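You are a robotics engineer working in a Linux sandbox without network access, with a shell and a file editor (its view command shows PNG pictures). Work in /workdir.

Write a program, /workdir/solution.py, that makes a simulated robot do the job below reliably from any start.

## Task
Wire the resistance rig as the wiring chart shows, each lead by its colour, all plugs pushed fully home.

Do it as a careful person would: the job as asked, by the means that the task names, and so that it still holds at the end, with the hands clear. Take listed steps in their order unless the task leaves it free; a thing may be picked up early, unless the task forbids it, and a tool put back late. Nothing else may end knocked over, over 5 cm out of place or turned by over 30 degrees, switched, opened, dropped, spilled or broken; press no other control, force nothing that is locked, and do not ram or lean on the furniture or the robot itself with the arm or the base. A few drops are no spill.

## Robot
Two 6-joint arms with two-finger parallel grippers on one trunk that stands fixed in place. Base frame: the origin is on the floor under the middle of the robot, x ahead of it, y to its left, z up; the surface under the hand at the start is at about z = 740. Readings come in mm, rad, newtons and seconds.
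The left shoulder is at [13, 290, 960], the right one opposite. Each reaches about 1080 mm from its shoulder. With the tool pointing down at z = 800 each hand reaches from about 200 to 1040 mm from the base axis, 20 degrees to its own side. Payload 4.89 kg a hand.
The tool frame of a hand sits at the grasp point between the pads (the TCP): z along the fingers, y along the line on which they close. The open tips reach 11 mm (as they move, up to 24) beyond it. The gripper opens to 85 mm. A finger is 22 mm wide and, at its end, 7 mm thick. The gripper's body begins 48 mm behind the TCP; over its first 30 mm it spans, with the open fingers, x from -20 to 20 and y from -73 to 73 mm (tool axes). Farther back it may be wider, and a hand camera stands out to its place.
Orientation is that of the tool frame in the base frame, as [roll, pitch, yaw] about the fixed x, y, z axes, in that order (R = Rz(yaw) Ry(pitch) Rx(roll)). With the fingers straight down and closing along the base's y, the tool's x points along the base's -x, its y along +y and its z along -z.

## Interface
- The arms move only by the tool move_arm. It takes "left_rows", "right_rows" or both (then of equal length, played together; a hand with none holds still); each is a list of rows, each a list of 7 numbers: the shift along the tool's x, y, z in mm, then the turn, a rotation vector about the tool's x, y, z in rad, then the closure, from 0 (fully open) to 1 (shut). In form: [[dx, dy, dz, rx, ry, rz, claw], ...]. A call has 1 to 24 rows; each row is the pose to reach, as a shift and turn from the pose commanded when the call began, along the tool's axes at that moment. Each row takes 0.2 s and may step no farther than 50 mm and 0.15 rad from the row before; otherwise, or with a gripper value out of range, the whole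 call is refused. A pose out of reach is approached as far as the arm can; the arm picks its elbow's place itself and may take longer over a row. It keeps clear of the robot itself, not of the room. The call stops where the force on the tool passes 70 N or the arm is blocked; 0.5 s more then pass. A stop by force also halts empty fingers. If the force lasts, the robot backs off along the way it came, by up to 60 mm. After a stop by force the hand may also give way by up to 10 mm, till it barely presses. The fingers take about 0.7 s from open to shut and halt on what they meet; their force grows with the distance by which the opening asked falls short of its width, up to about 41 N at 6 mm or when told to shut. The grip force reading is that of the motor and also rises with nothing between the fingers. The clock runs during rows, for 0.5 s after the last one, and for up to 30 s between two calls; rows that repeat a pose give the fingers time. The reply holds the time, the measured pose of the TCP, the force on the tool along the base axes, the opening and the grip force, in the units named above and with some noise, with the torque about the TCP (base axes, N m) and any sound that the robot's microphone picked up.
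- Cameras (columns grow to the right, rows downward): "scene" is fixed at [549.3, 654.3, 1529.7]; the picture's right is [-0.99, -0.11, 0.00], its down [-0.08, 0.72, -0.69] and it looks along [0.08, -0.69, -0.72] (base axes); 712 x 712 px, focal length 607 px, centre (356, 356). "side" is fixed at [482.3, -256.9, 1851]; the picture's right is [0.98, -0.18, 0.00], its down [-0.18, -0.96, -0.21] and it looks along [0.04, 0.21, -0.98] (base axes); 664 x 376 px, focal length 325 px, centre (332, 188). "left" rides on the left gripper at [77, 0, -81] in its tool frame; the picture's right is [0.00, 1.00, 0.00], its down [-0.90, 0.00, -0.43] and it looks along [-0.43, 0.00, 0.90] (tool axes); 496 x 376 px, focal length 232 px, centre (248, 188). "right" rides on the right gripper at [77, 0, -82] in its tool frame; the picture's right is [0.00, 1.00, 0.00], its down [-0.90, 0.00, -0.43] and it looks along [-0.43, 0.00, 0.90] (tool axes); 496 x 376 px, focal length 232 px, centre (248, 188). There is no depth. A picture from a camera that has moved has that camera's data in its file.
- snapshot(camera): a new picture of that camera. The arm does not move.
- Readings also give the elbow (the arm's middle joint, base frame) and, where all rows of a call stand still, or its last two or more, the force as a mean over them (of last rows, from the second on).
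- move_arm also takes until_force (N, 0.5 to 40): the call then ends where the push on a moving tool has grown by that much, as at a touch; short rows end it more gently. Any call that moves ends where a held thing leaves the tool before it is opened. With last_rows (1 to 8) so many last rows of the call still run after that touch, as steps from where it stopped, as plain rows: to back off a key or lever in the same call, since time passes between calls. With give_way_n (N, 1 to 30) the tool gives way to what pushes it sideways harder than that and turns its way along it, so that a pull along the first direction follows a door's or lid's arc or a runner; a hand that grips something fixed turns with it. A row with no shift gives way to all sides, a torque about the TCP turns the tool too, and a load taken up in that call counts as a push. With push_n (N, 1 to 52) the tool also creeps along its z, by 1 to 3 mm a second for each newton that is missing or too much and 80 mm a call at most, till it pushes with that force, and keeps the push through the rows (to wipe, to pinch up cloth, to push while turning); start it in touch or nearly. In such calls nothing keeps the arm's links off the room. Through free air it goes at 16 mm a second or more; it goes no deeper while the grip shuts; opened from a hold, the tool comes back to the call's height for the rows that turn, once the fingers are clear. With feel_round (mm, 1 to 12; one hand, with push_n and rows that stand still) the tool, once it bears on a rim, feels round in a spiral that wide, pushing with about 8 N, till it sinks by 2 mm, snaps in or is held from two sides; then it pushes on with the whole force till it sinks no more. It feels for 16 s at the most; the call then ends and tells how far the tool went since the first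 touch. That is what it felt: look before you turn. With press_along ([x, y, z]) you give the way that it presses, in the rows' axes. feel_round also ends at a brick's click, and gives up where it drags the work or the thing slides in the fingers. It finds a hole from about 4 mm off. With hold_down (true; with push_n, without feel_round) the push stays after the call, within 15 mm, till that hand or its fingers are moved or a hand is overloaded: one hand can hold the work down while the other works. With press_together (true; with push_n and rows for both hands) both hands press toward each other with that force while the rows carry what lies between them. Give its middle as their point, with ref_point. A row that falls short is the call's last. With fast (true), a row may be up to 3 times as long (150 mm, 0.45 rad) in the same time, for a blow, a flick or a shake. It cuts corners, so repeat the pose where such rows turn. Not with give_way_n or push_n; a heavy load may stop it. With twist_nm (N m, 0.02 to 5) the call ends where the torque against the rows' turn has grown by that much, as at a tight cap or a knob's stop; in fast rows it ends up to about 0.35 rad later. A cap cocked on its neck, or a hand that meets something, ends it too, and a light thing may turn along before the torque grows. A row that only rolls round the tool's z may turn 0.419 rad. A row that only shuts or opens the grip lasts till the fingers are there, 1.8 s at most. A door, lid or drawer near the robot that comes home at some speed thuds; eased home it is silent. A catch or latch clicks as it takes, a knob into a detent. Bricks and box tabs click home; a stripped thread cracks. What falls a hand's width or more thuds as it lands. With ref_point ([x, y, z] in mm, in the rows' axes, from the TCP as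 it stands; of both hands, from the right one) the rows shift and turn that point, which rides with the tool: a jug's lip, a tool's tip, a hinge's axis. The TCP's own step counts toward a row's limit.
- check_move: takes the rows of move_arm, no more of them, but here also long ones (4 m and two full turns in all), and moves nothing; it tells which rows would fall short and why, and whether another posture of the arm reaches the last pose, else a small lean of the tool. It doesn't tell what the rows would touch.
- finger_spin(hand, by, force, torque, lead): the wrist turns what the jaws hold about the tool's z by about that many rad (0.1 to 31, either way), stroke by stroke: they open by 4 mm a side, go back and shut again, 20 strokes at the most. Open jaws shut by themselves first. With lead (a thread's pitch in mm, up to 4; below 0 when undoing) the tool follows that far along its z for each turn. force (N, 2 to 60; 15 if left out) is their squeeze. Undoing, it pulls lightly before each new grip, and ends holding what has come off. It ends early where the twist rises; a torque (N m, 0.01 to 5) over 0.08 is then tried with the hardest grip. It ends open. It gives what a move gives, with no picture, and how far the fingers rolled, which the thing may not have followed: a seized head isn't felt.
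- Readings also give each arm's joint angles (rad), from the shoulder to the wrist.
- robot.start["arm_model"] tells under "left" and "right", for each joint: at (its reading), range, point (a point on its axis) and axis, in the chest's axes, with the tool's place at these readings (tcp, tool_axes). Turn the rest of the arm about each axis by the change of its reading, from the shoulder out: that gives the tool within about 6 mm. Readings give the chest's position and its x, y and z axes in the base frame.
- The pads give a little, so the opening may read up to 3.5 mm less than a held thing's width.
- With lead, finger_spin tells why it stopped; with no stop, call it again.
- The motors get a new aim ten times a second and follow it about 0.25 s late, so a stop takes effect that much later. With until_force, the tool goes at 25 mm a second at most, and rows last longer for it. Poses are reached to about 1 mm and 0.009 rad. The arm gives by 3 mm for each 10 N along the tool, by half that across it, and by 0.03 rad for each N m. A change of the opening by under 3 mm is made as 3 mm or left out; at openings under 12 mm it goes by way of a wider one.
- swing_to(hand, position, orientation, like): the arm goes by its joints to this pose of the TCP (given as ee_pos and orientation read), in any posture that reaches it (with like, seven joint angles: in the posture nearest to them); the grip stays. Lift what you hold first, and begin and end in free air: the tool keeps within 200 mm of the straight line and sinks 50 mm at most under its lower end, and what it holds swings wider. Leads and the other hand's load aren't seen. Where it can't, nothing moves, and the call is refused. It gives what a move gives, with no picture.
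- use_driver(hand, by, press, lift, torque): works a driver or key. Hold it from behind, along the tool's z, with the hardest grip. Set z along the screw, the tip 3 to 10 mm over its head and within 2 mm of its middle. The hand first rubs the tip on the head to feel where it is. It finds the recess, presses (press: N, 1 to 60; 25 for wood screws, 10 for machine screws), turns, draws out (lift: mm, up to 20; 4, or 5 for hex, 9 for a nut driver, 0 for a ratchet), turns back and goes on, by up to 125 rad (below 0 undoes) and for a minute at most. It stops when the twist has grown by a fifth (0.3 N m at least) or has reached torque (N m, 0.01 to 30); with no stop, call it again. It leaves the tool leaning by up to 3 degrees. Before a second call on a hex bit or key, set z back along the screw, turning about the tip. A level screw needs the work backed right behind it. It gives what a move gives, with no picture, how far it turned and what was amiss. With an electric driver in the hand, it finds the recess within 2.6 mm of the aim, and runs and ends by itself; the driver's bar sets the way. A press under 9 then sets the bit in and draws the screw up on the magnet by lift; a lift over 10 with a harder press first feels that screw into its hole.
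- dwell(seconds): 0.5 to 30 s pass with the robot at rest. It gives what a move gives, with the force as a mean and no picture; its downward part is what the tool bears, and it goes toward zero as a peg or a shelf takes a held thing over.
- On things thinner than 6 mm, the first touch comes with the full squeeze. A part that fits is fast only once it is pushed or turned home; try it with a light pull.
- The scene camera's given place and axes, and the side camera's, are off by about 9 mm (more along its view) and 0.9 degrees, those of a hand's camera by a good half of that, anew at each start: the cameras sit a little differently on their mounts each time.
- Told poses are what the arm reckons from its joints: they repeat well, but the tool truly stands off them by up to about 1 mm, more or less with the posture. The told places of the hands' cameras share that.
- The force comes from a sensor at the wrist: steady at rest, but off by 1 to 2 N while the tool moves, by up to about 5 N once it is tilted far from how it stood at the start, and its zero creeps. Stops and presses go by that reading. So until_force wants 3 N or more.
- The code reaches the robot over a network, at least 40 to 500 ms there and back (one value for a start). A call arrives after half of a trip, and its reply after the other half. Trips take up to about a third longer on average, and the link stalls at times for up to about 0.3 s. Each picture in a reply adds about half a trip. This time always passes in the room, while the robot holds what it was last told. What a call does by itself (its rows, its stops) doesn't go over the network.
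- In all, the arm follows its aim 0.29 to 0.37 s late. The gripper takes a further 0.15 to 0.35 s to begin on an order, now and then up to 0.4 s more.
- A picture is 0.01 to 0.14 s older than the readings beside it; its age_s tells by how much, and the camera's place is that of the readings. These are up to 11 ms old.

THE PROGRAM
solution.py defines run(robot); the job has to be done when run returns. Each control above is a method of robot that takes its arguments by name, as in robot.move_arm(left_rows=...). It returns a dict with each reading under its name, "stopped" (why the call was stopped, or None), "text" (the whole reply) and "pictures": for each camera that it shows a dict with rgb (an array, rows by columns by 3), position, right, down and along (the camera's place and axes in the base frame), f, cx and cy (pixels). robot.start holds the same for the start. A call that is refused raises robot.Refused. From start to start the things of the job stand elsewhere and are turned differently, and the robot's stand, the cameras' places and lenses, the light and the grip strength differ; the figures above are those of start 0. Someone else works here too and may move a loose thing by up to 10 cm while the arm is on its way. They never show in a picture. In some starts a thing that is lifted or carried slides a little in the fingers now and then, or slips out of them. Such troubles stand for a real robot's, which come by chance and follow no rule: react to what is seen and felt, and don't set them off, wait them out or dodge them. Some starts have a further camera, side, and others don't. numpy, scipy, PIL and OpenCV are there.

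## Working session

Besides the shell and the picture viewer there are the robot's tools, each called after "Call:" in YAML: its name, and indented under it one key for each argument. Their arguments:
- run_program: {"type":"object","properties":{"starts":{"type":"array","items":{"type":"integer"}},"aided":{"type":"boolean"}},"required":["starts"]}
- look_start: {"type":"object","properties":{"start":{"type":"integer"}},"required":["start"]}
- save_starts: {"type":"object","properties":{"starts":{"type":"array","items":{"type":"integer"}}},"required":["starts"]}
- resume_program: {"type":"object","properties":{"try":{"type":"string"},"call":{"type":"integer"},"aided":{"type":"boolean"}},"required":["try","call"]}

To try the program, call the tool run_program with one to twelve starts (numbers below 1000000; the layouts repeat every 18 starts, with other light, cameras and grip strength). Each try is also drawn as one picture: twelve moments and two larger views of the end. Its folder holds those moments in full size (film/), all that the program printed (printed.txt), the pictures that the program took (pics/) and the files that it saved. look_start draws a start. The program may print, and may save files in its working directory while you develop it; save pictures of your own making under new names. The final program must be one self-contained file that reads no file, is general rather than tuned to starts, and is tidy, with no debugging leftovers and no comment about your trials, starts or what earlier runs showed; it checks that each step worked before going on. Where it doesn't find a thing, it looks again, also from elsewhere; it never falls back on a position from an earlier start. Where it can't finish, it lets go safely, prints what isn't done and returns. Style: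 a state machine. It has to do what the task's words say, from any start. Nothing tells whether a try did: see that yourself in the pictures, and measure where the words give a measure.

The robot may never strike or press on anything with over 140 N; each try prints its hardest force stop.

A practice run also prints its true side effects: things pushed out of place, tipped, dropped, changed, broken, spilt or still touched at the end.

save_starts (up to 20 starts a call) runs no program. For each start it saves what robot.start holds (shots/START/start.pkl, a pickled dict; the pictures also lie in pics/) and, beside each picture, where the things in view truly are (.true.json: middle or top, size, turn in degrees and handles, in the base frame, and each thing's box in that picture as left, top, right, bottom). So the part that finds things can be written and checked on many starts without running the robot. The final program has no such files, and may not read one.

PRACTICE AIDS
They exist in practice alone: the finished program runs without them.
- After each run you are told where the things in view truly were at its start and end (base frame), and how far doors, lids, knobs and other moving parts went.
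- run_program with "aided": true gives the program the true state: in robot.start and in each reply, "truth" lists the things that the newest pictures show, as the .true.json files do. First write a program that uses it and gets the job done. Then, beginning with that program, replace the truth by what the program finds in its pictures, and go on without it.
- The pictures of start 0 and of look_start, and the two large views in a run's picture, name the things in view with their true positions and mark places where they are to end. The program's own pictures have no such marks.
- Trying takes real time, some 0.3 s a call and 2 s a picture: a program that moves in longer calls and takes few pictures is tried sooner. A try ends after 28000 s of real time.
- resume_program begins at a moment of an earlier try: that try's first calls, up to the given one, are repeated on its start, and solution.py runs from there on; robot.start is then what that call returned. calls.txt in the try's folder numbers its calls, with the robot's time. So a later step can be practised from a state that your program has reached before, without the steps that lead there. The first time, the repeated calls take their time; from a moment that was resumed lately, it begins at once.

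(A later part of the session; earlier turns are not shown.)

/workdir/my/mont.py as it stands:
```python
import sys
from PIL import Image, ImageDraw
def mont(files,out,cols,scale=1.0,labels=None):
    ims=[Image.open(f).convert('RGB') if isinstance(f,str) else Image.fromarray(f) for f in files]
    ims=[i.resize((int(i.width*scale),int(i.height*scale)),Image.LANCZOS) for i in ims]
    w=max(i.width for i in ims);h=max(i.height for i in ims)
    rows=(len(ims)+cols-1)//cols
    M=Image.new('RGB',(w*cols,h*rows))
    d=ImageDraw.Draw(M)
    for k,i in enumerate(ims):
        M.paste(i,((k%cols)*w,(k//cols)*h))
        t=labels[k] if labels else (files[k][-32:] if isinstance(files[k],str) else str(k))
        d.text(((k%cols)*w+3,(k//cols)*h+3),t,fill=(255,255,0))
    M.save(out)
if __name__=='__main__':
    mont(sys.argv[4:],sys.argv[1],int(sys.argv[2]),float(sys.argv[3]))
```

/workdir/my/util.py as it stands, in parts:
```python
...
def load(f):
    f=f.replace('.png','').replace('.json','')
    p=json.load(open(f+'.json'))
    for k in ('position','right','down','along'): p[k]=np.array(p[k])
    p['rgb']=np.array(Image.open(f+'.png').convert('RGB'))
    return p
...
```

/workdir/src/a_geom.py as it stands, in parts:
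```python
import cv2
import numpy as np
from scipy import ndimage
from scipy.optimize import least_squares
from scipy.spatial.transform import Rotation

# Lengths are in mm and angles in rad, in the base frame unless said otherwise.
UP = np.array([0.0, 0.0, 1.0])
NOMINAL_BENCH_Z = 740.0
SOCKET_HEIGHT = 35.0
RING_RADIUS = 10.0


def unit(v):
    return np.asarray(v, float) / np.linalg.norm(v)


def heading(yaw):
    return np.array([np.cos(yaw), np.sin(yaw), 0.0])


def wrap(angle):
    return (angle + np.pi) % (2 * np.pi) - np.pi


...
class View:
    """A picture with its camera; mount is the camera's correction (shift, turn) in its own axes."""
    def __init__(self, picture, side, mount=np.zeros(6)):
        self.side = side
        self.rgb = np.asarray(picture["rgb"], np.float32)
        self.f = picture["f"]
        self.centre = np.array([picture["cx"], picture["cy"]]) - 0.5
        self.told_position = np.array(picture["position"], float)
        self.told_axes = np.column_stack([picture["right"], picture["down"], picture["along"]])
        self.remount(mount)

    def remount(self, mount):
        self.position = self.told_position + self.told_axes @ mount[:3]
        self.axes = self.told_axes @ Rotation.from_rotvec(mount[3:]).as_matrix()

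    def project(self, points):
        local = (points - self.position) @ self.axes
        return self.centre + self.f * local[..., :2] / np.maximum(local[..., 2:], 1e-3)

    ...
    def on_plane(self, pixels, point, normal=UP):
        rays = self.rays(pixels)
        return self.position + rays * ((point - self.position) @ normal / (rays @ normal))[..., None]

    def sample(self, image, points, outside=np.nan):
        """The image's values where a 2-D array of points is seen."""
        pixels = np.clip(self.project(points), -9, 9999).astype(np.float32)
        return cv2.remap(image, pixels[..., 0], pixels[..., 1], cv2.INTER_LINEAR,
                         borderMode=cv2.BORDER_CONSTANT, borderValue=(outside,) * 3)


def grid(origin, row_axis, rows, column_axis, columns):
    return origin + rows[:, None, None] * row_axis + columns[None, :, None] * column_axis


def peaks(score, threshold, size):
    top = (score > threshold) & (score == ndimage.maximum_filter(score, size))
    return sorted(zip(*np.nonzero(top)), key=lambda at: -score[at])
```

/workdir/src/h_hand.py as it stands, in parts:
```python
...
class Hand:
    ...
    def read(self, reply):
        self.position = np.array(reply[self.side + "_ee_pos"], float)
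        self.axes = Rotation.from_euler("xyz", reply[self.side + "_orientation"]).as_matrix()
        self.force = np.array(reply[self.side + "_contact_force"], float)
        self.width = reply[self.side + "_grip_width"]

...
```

View /workdir/my/a.png

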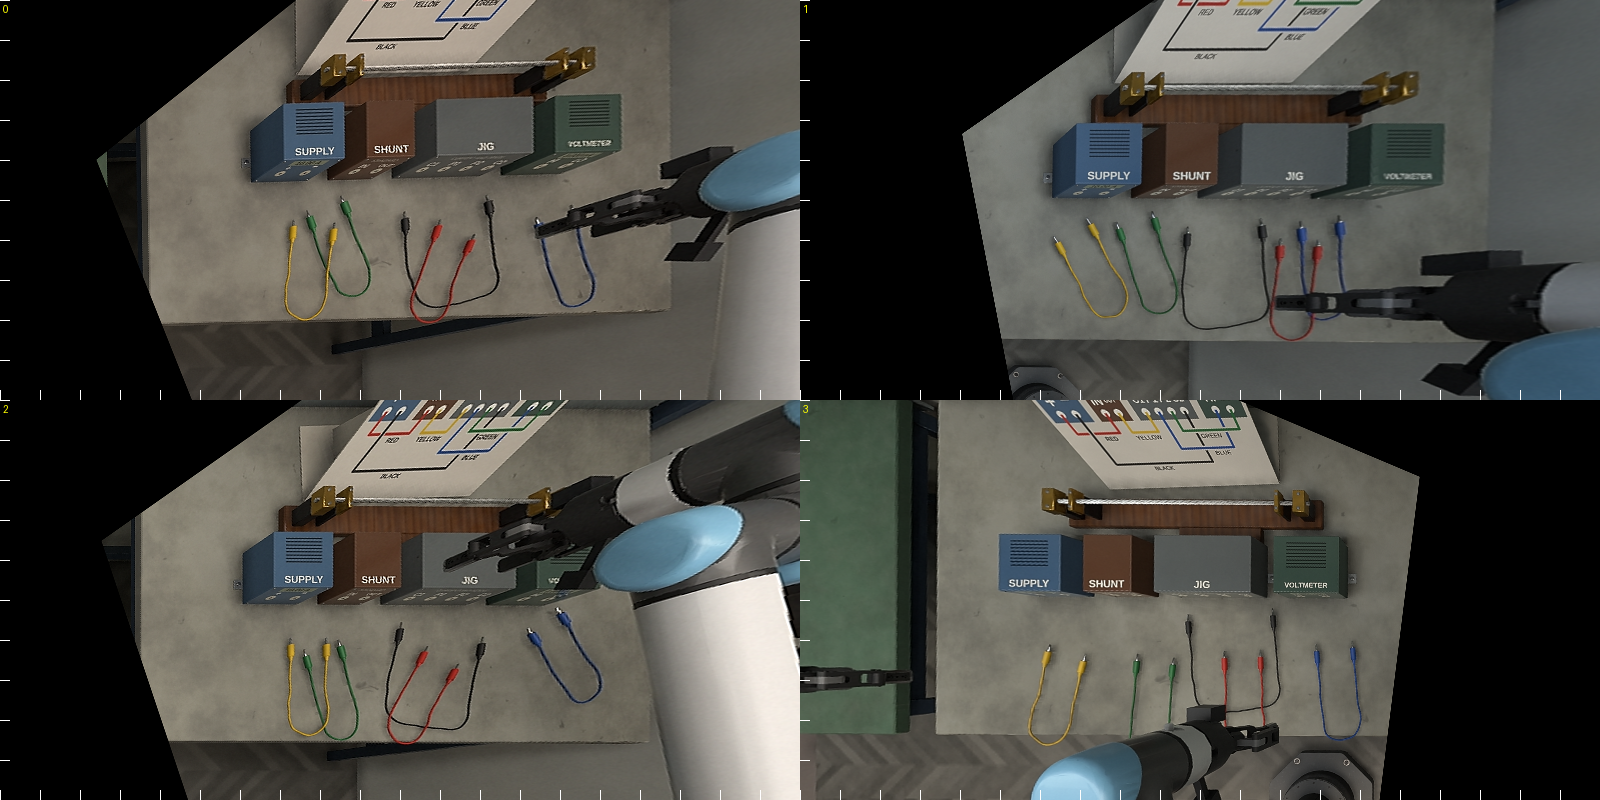

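```bash
cd /workdir; python3 - <<'E'
s=open('src/a_geom.py').read()
s=s.replace('SOCKET_HEIGHT = 35.0\nRING_RADIUS = 10.0\n','''SOCKET_HEIGHT = 36.0
RING_RADIUS = 10.0
SOCKET_COUNT = 10

# A banana plug, measured along its axis from the middle of its barrel.
PLUG_RADIUS = 6.5
BARREL_END = 14.0
PIN_TIP = 32.0
BOOT_END = -26.0

# The leads' colours, as seen against a white ground.
LEAD_TINTS = {"red": (1.25, 0.27, 0.25), "yellow": (1.45, 1.13, 0.17), "green": (0.25, 0.80, 0.40),
              "blue": (0.20, 0.42, 1.05)}
COLOURS = (*LEAD_TINTS, "black")
''')
s=s.replace('''        self.remount(mount)

''','''        self.clear_rows = len(self.rgb)
        self.remount(mount)

''')
s=s.replace('''def peaks(''','''def colour_cover(relative):
    """How far each lead colour covers each pixel, from colours relative to the ground behind."""
    def saturation(rgb):
        level = rgb.mean(-1, keepdims=True)
        return (rgb - level) / (level + 0.15)

    tints = saturation(np.array(list(LEAD_TINTS.values()), np.float32))
    strength = np.linalg.norm(tints, axis=1)
    along = saturation(relative) @ (tints / strength[:, None]).T
    cover = np.clip(along / (0.75 * strength), 0, 1) * (along == along.max(-1, keepdims=True))
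    black = np.clip((0.92 - relative.mean(-1)) / 0.6, 0, 1) * np.clip(1.6 - 4 * cover.max(-1), 0, 1)
    return dict(zip(COLOURS, [*np.moveaxis(cover, -1, 0), black]))


def peaks(''')
open('src/a_geom.py','w').write(s)
E
cat > src/c_chart.py <<'E'


# ---------------------------------------------------------------- the chart

def groups(places):
    """Sizes of the clusters into which sorted places along a line fall."""
    gaps = np.abs(np.diff(places))
    return tuple(np.diff([-1, *np.nonzero(gaps > 1.5 * np.median(gaps))[0], len(gaps)]))


def read_chart(view, grouping):
    """The lead colour at each terminal of the chart, from left to right, or None.

    A line across the paper just under the terminals cuts ten wires, two of each colour."""
    rgb = cv2.GaussianBlur(view.rgb[:view.clear_rows], (1, 3), 0)
    pale = rgb.min(2)
    white = np.median(rgb[pale > np.percentile(pale, 80)], 0)
    paper = ndimage.grey_closing((rgb / white).min(2), size=(1, 13))
    cover = colour_cover(rgb / white / np.maximum(paper, 0.05)[..., None])
    ink = np.stack([cover[colour] * (paper > 0.75) for colour in COLOURS], -1)
    height, width = paper.shape
    columns = np.arange(width)[::-1]
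    votes = {}
    for slope in np.arange(-0.15, 0.151, 0.015):
        for row in range(height):
            line = ink[np.clip(np.round(row + slope * (columns - width / 2)).astype(int), 0, height - 1), columns]
            marks = [span for span, in ndimage.find_objects(ndimage.label(line.max(1) > 0.35)[0])]
            if len(marks) != SOCKET_COUNT or groups([span.start + span.stop for span in marks]) != grouping:
                continue
            wiring = tuple(COLOURS[line[span].sum(0).argmax()] for span in marks)
            if all(wiring.count(colour) == 2 for colour in COLOURS):
                votes[wiring] = votes.get(wiring, 0) + 1
    best = max(votes, key=votes.get, default=None)
    return best if best and votes[best] >= max(5, 0.8 * sum(votes.values())) else None
E
cat > src/d_plug.py <<'E'


# ---------------------------------------------------------------- leads and plugs

class Plug:
    """A plug's colour, the middle of its barrel and the way its pin points."""

    def __init__(self, colour, middle, yaw, score=0.0):
        self.colour, self.middle, self.yaw, self.score = colour, np.array(middle, float), wrap(yaw), score

    def local(self, points):
        """Level coordinates of points along the plug and across it."""
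        offset = points - self.middle
        return offset @ heading(self.yaw), offset @ heading(self.yaw + np.pi / 2)


class Patch:
    """Views resampled on a level plane, and how far each lead colour covers each of its cells."""

    def __init__(self, views, origin, yaw, along, across, step, keep=None):
        self.origin, self.yaw, self.step = origin, yaw, step
        self.along, self.across = np.arange(*along, step), np.arange(*across, step)
        self.points = grid(origin, heading(yaw), self.along, heading(yaw + np.pi / 2), self.across)
        nearest = np.full(self.points.shape[:2], np.inf)
        relative = np.ones(self.points.shape, np.float32)
        for view in views:
            rgb = view.sample(view.rgb, self.points)
            seen = np.isfinite(rgb).all(2) & (view.project(self.points)[..., 1] < view.clear_rows)
            if keep:
                seen &= keep(self.points)
            if seen.sum() < 100:
                continue
            distance = np.where(seen, np.linalg.norm(self.points - view.position, axis=2), np.inf)
            relative[distance < nearest] = self.relative_to_ground(rgb, seen)[distance < nearest]
            nearest = np.minimum(nearest, distance)
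        self.seen = np.isfinite(nearest)
        self.cover = colour_cover(relative)

    def relative_to_ground(self, rgb, seen):
        """Colours divided by that of the bench around, which takes out colour cast and shade."""
        pale = rgb[seen].min(1)
        balanced = np.nan_to_num(rgb / np.median(rgb[seen][pale >= np.median(pale)], 0)).astype(np.float32)
        size = int(31 / self.step) | 1
        ground = cv2.medianBlur(balanced.min(2) * seen, 5)
        ground = cv2.morphologyEx(ground, cv2.MORPH_CLOSE, np.ones((size, size), np.uint8))
        return balanced / np.maximum(ground, 0.05)[..., None]

    def mask(self, colour):
        return self.cover[colour] > 0.33

    def others(self, colour):
        """Cells covered by the other leads, without the dark fringe along this one."""
        fringe = ndimage.binary_dilation(self.mask(colour), iterations=int(round(2 / self.step)))
        tinted = np.any([self.mask(other) for other in LEAD_TINTS if other != colour], 0)
        return tinted if colour == "black" else tinted | (self.cover["black"] > 0.55) & ~fringe

    def find_plugs(self, colour):
        """Plugs of this colour that lie on the plane, the clearest first."""
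        own = self.cover[colour].astype(np.float32)
        hidden = np.max([self.cover[other] for other in COLOURS if other != colour], 0).astype(np.float32)
        thick = cv2.GaussianBlur(own, (0, 0), 4 / self.step)
        half, slack = int(46 / self.step), int(12 / self.step)
        padded = [np.pad(layer, half + slack) for layer in (own, hidden)]
        turns = np.arange(48) * np.pi / 24
        templates = [plug_template(turn, half, self.step) for turn in turns]
        found = []
        for i, j in peaks(thick, 0.5, int(15 / self.step))[:12]:
            window, cut = (layer[i:i + 2 * (half + slack) + 1, j:j + 2 * (half + slack) + 1] for layer in padded)
            scores = np.array([cv2.matchTemplate(window, inside - outside, cv2.TM_CCORR)
                               + 0.5 * cv2.matchTemplate(cut, inside, cv2.TM_CCORR) for inside, outside in templates])
            k, di, dj = np.unravel_index(scores.argmax(), scores.shape)
            at = np.clip([i + di - slack, j + dj - slack], 0, np.array(own.shape) - 1)
            found.append(Plug(colour, self.points[tuple(at)], self.yaw + turns[k], scores.max()))
        plugs = []
        for plug in sorted(found, key=lambda plug: -plug.score):
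            if plug.score > 0.55 and all(np.linalg.norm(plug.middle - other.middle) > 12 for other in plugs):
                plugs.append(plug)
        return plugs


@lru_cache(maxsize=None)
def plug_template(turn, half, step):
    """Weights for where a plug seen from above shows its colour, and where it does not."""
    cells = np.arange(-half, half + 1) * step
    along = cells[:, None] * np.cos(turn) + cells[None, :] * np.sin(turn)
    across = np.abs(cells[None, :] * np.cos(turn) - cells[:, None] * np.sin(turn))
    barrel = (np.abs(along) < BARREL_END) & (across < PLUG_RADIUS - 0.5)
    tail = (along < -BARREL_END) & (along > BOOT_END - 12) & (across < np.where(along > BOOT_END, 3.5, 1.8))
    flanks = (np.abs(along) < BARREL_END) & (across > PLUG_RADIUS + 1.5) & (across < PLUG_RADIUS + 5)
    shoulders = (along < -BARREL_END - 3) & (along > BOOT_END) & (across > 5.5) & (across < 9)
    ahead = (along > BARREL_END + 2) & (along < PIN_TIP + 10) & (across < 7) & ((across > 2.5) | (along > PIN_TIP + 2))
    inside = 0.8 * barrel / barrel.sum() + 0.2 * tail / tail.sum()
    outside = 0.3 * flanks / flanks.sum() + 0.15 * shoulders / shoulders.sum() + 0.4 * ahead / ahead.sum()
    return inside.astype(np.float32), outside.astype(np.float32)


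def outline_distance(view, patch, cells, middle, direction):
    """How far the chosen cells of a patch lie outside the outline of a plug's coloured parts."""
    side = unit(np.cross(UP, direction))
    turns = np.arange(20)[:, None] * np.pi / 10
    circle = np.cos(turns) * side + np.sin(turns) * np.cross(direction, side)
    distance = np.inf
    for ends in (((BARREL_END, PLUG_RADIUS), (-BARREL_END, PLUG_RADIUS)), ((-BARREL_END, 4.4), (BOOT_END, 2.9)),
                 ((BOOT_END, 2.0), (BOOT_END - 10, 2.0))):
        rims = np.vstack([middle + at * direction + radius * circle for at, radius in ends])
        flat = view.on_plane(view.project(rims), patch.origin)[:, :2]
        edges = ConvexHull(flat).equations
        distance = np.minimum(distance, (patch.points[cells][:, :2] @ edges[:, :2].T + edges[:, 2]).max(1))
    return distance


def fit_outline(view, patch, colour, pose, spread, usable=True):
    """Fit the parameters of pose(parameters) -> (middle, direction) to a plug's outline in the patch.

    spread is how far each is expected from zero. Returns them and the misfit that is left."""
    values = np.zeros(len(spread))
    cells = patch.seen & usable & ~patch.others(colour)
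    for _ in range(2):
        middle, direction = pose(values)
        near = cells.copy()
        near[cells] = np.abs(outline_distance(view, patch, cells, middle, direction)) < 4
        near &= (patch.points - middle) @ direction > BOOT_END - 4
        if near.sum() < 100:
            return values, 1.0
        shown = np.clip((patch.cover[colour][near] - 0.2) / 0.6, 0, 1)

        def misfit(trial):
            model = expit(-outline_distance(view, patch, near, *pose(trial)) / 0.5)
            return np.r_[model - shown, 0.5 * trial / spread]

        fit = least_squares(misfit, values, x_scale=spread, diff_step=None, max_nfev=15)
        values = fit.x
    return values, float(np.sqrt(np.mean(fit.fun ** 2)))


def refine_plug(view, patch, plug):
    """The pose of a lying plug from a close view, and the misfit."""
    def pose(values):
        return plug.middle + [values[0], values[1], 0], heading(plug.yaw + values[2])

    values, misfit = fit_outline(view, patch, plug.colour, pose, np.array([5, 5, 0.2]))
    return Plug(plug.colour, pose(values)[0], plug.yaw + values[2], plug.score), misfit
E
python3 - <<'E'
s=open('/workdir/src/a_geom.py').read()
s=s.replace('import cv2\n','from functools import lru_cache\n\nimport cv2\n').replace('from scipy.spatial.transform import Rotation\n','from scipy.spatial import ConvexHull\nfrom scipy.spatial.transform import Rotation\nfrom scipy.special import expit\n')
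open('/workdir/src/a_geom.py','w').write(s)
E
cat >> my/util.py <<'E'
def paint(patch,plugs=(),scale=1):
    col=dict(red=(255,0,0),yellow=(255,220,0),green=(0,170,0),blue=(0,60,255),black=(0,0,0))
    im=np.full(patch.seen.shape+(3,),255.0)
    for c,v in col.items():
        a=(patch.cover[c]*(patch.cover[c]>0.2))[...,None];im=im*(1-a)+a*np.array(v)
    im[~patch.seen]=200
    im=cv2.resize(im.astype(np.uint8),None,fx=scale,fy=scale)
    H=lambda y:np.array([np.cos(y),np.sin(y),0])
    def px(P):
        d=P-patch.origin
        return (int((d@H(patch.yaw+np.pi/2)-patch.across[0])/patch.step*scale),int((d@H(patch.yaw)-patch.along[0])/patch.step*scale))
    for p in plugs:
        cv2.line(im,px(p.middle),px(p.middle+32*H(p.yaw)),(255,0,255),1);cv2.circle(im,px(p.middle),2,(255,255,255),-1)
    return np.ascontiguousarray(im[::-1,::-1])
E
cat > my/t.py <<'E'
from util import *
import pickle,time
exec(''.join(open(f'src/{n}.py').read() for n in ('a_geom','b_sock','c_chart','d_plug')))
for s in (8,3,4,5):
  for side in ('left','right'):
    fs=sorted(f for f in glob.glob(f'runs/004_start{s}/pics/*{side}.png') if '000_' not in f)
    v=View(load(fs[7]),side);v.clear_rows=215;t=time.time()
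    r=read_chart(v,(2,2,4,2));print(s,side,r and ''.join(c[0] if c!='black' else 'k' for c in r),'%.1f'%(time.time()-t),end='; ')
print()
C={0: (743, -86), 1: (845, -36), 2: (795, 119),3:(695,-88), 4: (695, 13), 5: (799, -35), 6: (702, 56), 7: (743, 18), 8: (900, 67), 9: (750, 58), 10: (746, 113), 11: (794, 106), 12: (740, -87), 13: (844, 4), 14: (743, -34), 15: (893, -34), 16: (845, 110), 17: (695, -35)}
ims=[]
for s,(f,c) in C.items():
    V=[View(load(f'shots/{s}/pics/000_{k}'),k) for k in ('left','right')]
    for v in V:v.clear_rows=218
    t=time.time()
    P=Patch(V,np.array([f,c,746.5]),0,(-335,-8),(-620,620),1.0)
    plugs=[p for k in COLOURS for p in P.find_plugs(k)]
    T={}
    for g in glob.glob(f'shots/{s}/pics/*.true.json'):
        for a in json.load(open(g))['things']:
            if 'plug' in a['name']:T[(a['name'].split()[0],tuple(a['centre']))]=np.radians(a['yaw']+90)
    o=[];used=set()
    for (k,cen),yaw in T.items():
        m=[p for p in plugs if p.colour==k and np.linalg.norm(p.middle-cen)<22]
        if not m:o.append(f'MISS {k}{cen}');continue
        used.add(id(m[0]))
        if abs(wrap(m[0].yaw-yaw))>0.2:o.append(f'YAW {k} {wrap(m[0].yaw-yaw):.2f}')
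    o+=[f'FALSE {p.colour} {p.middle[:2]} {p.score:.2f}' for p in plugs if id(p) not in used]
    print(s,'%.1fs'%(time.time()-t),'min score %.2f'%min(p.score for p in plugs),o)
    ims.append(paint(P,plugs))
mont([ims[k] for k in (0,2,4,7,14,16)],'my/a.png',2,0.7)
E
rm -f my/*.png; python3 my/t.py
```

```text
8 left rkryybgkbg 0.4; 8 right rkryybgkbg 0.4; 3 left rkryybgkbg 0.4; 3 right rkryybgkbg 0.4; 4 left rkryybgkbg 0.4; 4 right rkryybgkbg 0.4; 5 left rkryybgkbg 0.4; 5 right rkryybgkbg 0.4; 
0 1.3s min score 0.68 []
1 0.9s min score 0.59 ['MISS black(768.0, -238.0, 746.0)', 'MISS blue(738.0, -449.0, 746.0)', 'MISS green(777.0, 116.0, 746.0)', 'FALSE blue [ 711. -459.] 0.59']
2 0.9s min score 0.74 ['MISS yellow(734.0, 506.0, 746.0)']
3 1.0s min score 0.69 ['FALSE black [ 615. -121.] 0.69']
4 1.0s min score 0.76 []
5 1.0s min score 0.79 ['MISS yellow(721.0, 249.0, 746.0)', 'MISS green(711.0, 182.0, 746.0)']
6 1.0s min score 0.70 []
7 1.1s min score 0.72 []Traceback (most recent call last):
  File "/workdir/my/t.py", line 29, in <module>
    print(s,'%.1fs'%(time.time()-t),'min score %.2f'%min(p.score for p in plugs),o)
                                                     ~~~^^^^^^^^^^^^^^^^^^^^^^^^
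ValueError: min() iterable argument is empty
```

View /workdir/my/a.png

```text
The path /workdir/my/a.png does not exist. Please provide a valid path.
```

```bash
cd /workdir; ls; ls src my runs; wc -l src/*; cat src/a_geom.py src/b_sock.py
```

```text
my
pics
runs
shots
solution.py
src
start0
my:
base.py
cal3.pkl
cal4.pkl
cal5.pkl
cal8.pkl
chart.py
l.txt
mont.py
t.py
util.py

runs:
002_start0
003_start3
003_start8
004_start3
004_start4
004_start5
004_start8
005_start5
006_start5

src:
a_geom.py
b_sock.py
c_chart.py
d_plug.py
h_hand.py
  103 src/a_geom.py
   43 src/b_sock.py
   34 src/c_chart.py
  142 src/d_plug.py
   63 src/h_hand.py
  385 total
from functools import lru_cache

import cv2
import numpy as np
from scipy import ndimage
from scipy.optimize import least_squares
from scipy.spatial import ConvexHull
from scipy.spatial.transform import Rotation
from scipy.special import expit

# Lengths are in mm and angles in rad, in the base frame unless said otherwise.
UP = np.array([0.0, 0.0, 1.0])
NOMINAL_BENCH_Z = 740.0
SOCKET_HEIGHT = 36.0
RING_RADIUS = 10.0
SOCKET_COUNT = 10

# A banana plug, measured along its axis from the middle of its barrel.
PLUG_RADIUS = 6.5
BARREL_END = 14.0
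PIN_TIP = 32.0
BOOT_END = -26.0

# The leads' colours, as seen against a white ground.
LEAD_TINTS = {"red": (1.25, 0.27, 0.25), "yellow": (1.45, 1.13, 0.17), "green": (0.25, 0.80, 0.40),
              "blue": (0.20, 0.42, 1.05)}
COLOURS = (*LEAD_TINTS, "black")


def unit(v):
    return np.asarray(v, float) / np.linalg.norm(v)


def heading(yaw):
    return np.array([np.cos(yaw), np.sin(yaw), 0.0])


def wrap(angle):
    return (angle + np.pi) % (2 * np.pi) - np.pi


def tool_axes(yaw=0.0, tilt=0.0, roll=0.0):
    """Fingers down, tipped forward by tilt and sideways by roll, then turned by yaw."""
    return Rotation.from_euler("xyz", [roll, -tilt, yaw]).as_matrix() @ np.diag([-1.0, 1.0, -1.0])


class View:
    """A picture with its camera; mount is the camera's correction (shift, turn) in its own axes."""

    def __init__(self, picture, side, mount=np.zeros(6)):
        self.side = side
        self.rgb = np.asarray(picture["rgb"], np.float32)
        self.f = picture["f"]
        self.centre = np.array([picture["cx"], picture["cy"]]) - 0.5
        self.told_position = np.array(picture["position"], float)
        self.told_axes = np.column_stack([picture["right"], picture["down"], picture["along"]])
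        self.clear_rows = len(self.rgb)
        self.remount(mount)

    def remount(self, mount):
        self.position = self.told_position + self.told_axes @ mount[:3]
        self.axes = self.told_axes @ Rotation.from_rotvec(mount[3:]).as_matrix()

    def project(self, points):
        local = (points - self.position) @ self.axes
        return self.centre + self.f * local[..., :2] / np.maximum(local[..., 2:], 1e-3)

    def rays(self, pixels):
        flat = (np.asarray(pixels, float) - self.centre) / self.f
        return np.concatenate([flat, np.ones_like(flat[..., :1])], -1) @ self.axes.T

    def on_plane(self, pixels, point, normal=UP):
        rays = self.rays(pixels)
        return self.position + rays * ((point - self.position) @ normal / (rays @ normal))[..., None]

    def sample(self, image, points, outside=np.nan):
        """The image's values where a 2-D array of points is seen."""
        pixels = np.clip(self.project(points), -9, 9999).astype(np.float32)
        return cv2.remap(image, pixels[..., 0], pixels[..., 1], cv2.INTER_LINEAR,
                         borderMode=cv2.BORDER_CONSTANT, borderValue=(outside,) * 3)


def grid(origin, row_axis, rows, column_axis, columns):
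    return origin + rows[:, None, None] * row_axis + columns[None, :, None] * column_axis


def colour_cover(relative):
    """How far each lead colour covers each pixel, from colours relative to the ground behind."""
    def saturation(rgb):
        level = rgb.mean(-1, keepdims=True)
        return (rgb - level) / (level + 0.15)

    tints = saturation(np.array(list(LEAD_TINTS.values()), np.float32))
    strength = np.linalg.norm(tints, axis=1)
    along = saturation(relative) @ (tints / strength[:, None]).T
    cover = np.clip(along / (0.75 * strength), 0, 1) * (along == along.max(-1, keepdims=True))
    black = np.clip((0.92 - relative.mean(-1)) / 0.6, 0, 1) * np.clip(1.6 - 4 * cover.max(-1), 0, 1)
    return dict(zip(COLOURS, [*np.moveaxis(cover, -1, 0), black]))


def peaks(score, threshold, size):
    top = (score > threshold) & (score == ndimage.maximum_filter(score, size))
    return sorted(zip(*np.nonzero(top)), key=lambda at: -score[at])


# ---------------------------------------------------------------- sockets

def ring_candidates(view, z, yaw=0.0):
    """Places at height z where the view shows a pale upright ring on a darker face."""
    pale = view.rgb.min(2)
    xs, ys = np.arange(560.0, 1040.0, 1.5), np.arange(-700.0, 700.0, 1.5)
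    centres = grid(z * UP, heading(0), xs, heading(np.pi / 2), ys)
    across = heading(yaw + np.pi / 2)

    def circle(radius):
        turns = np.arange(10) * np.pi / 5
        return np.stack([view.sample(pale, centres + radius * (np.cos(a) * across + np.sin(a) * UP))
                         for a in turns])

    ring, face, hole = circle(6.3), circle(13.5), view.sample(pale, centres)
    level = ring.mean(0) + 10
    contrast = (ring.min(0) - np.sort(face, 0)[-2]) / level
    score = np.nan_to_num(np.minimum(contrast, 2 * (ring.mean(0) - hole) / level + 0.1))
    return [centres[at] for at in peaks(score, 0.12, 13)]


def locate_ring(view, guess, yaw, reach=6.0):
    """The pixel at the middle of the socket ring near guess, or None if it is not seen whole."""
    step, half = 0.25, 12.0
    across = heading(yaw + np.pi / 2)
    span = np.arange(-half - reach, half + reach + step / 2, step)
    patch = view.sample(view.rgb.min(2), grid(guess, UP, span, across, span))
    if np.isnan(patch).any():
        return None
    core = np.arange(-half, half + step / 2, step)
    radius = np.hypot(core[:, None], core[None, :])
    blur = 0.7 * np.linalg.norm(guess - view.position) / view.f / step
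    model = cv2.GaussianBlur(((radius < RING_RADIUS) & (radius > 2.7)).astype(np.float32), (0, 0), blur)
    match = cv2.matchTemplate(patch, model, cv2.TM_CCOEFF_NORMED, mask=(radius < half).astype(np.float32))
    match = np.nan_to_num(match, posinf=0, neginf=0)
    i, j = np.unravel_index(match.argmax(), match.shape)
    if match[i, j] < 0.85 or not (0 < i < len(match) - 1 and 0 < j < len(match) - 1):
        return None
    shift = [k + 0.5 * (a - c) / (a - 2 * b + c)
             for k, (a, b, c) in ((i, match[i - 1:i + 2, j]), (j, match[i, j - 1:j + 2]))]
    return view.project(guess + (shift[0] * step - reach) * UP + (shift[1] * step - reach) * across)
```

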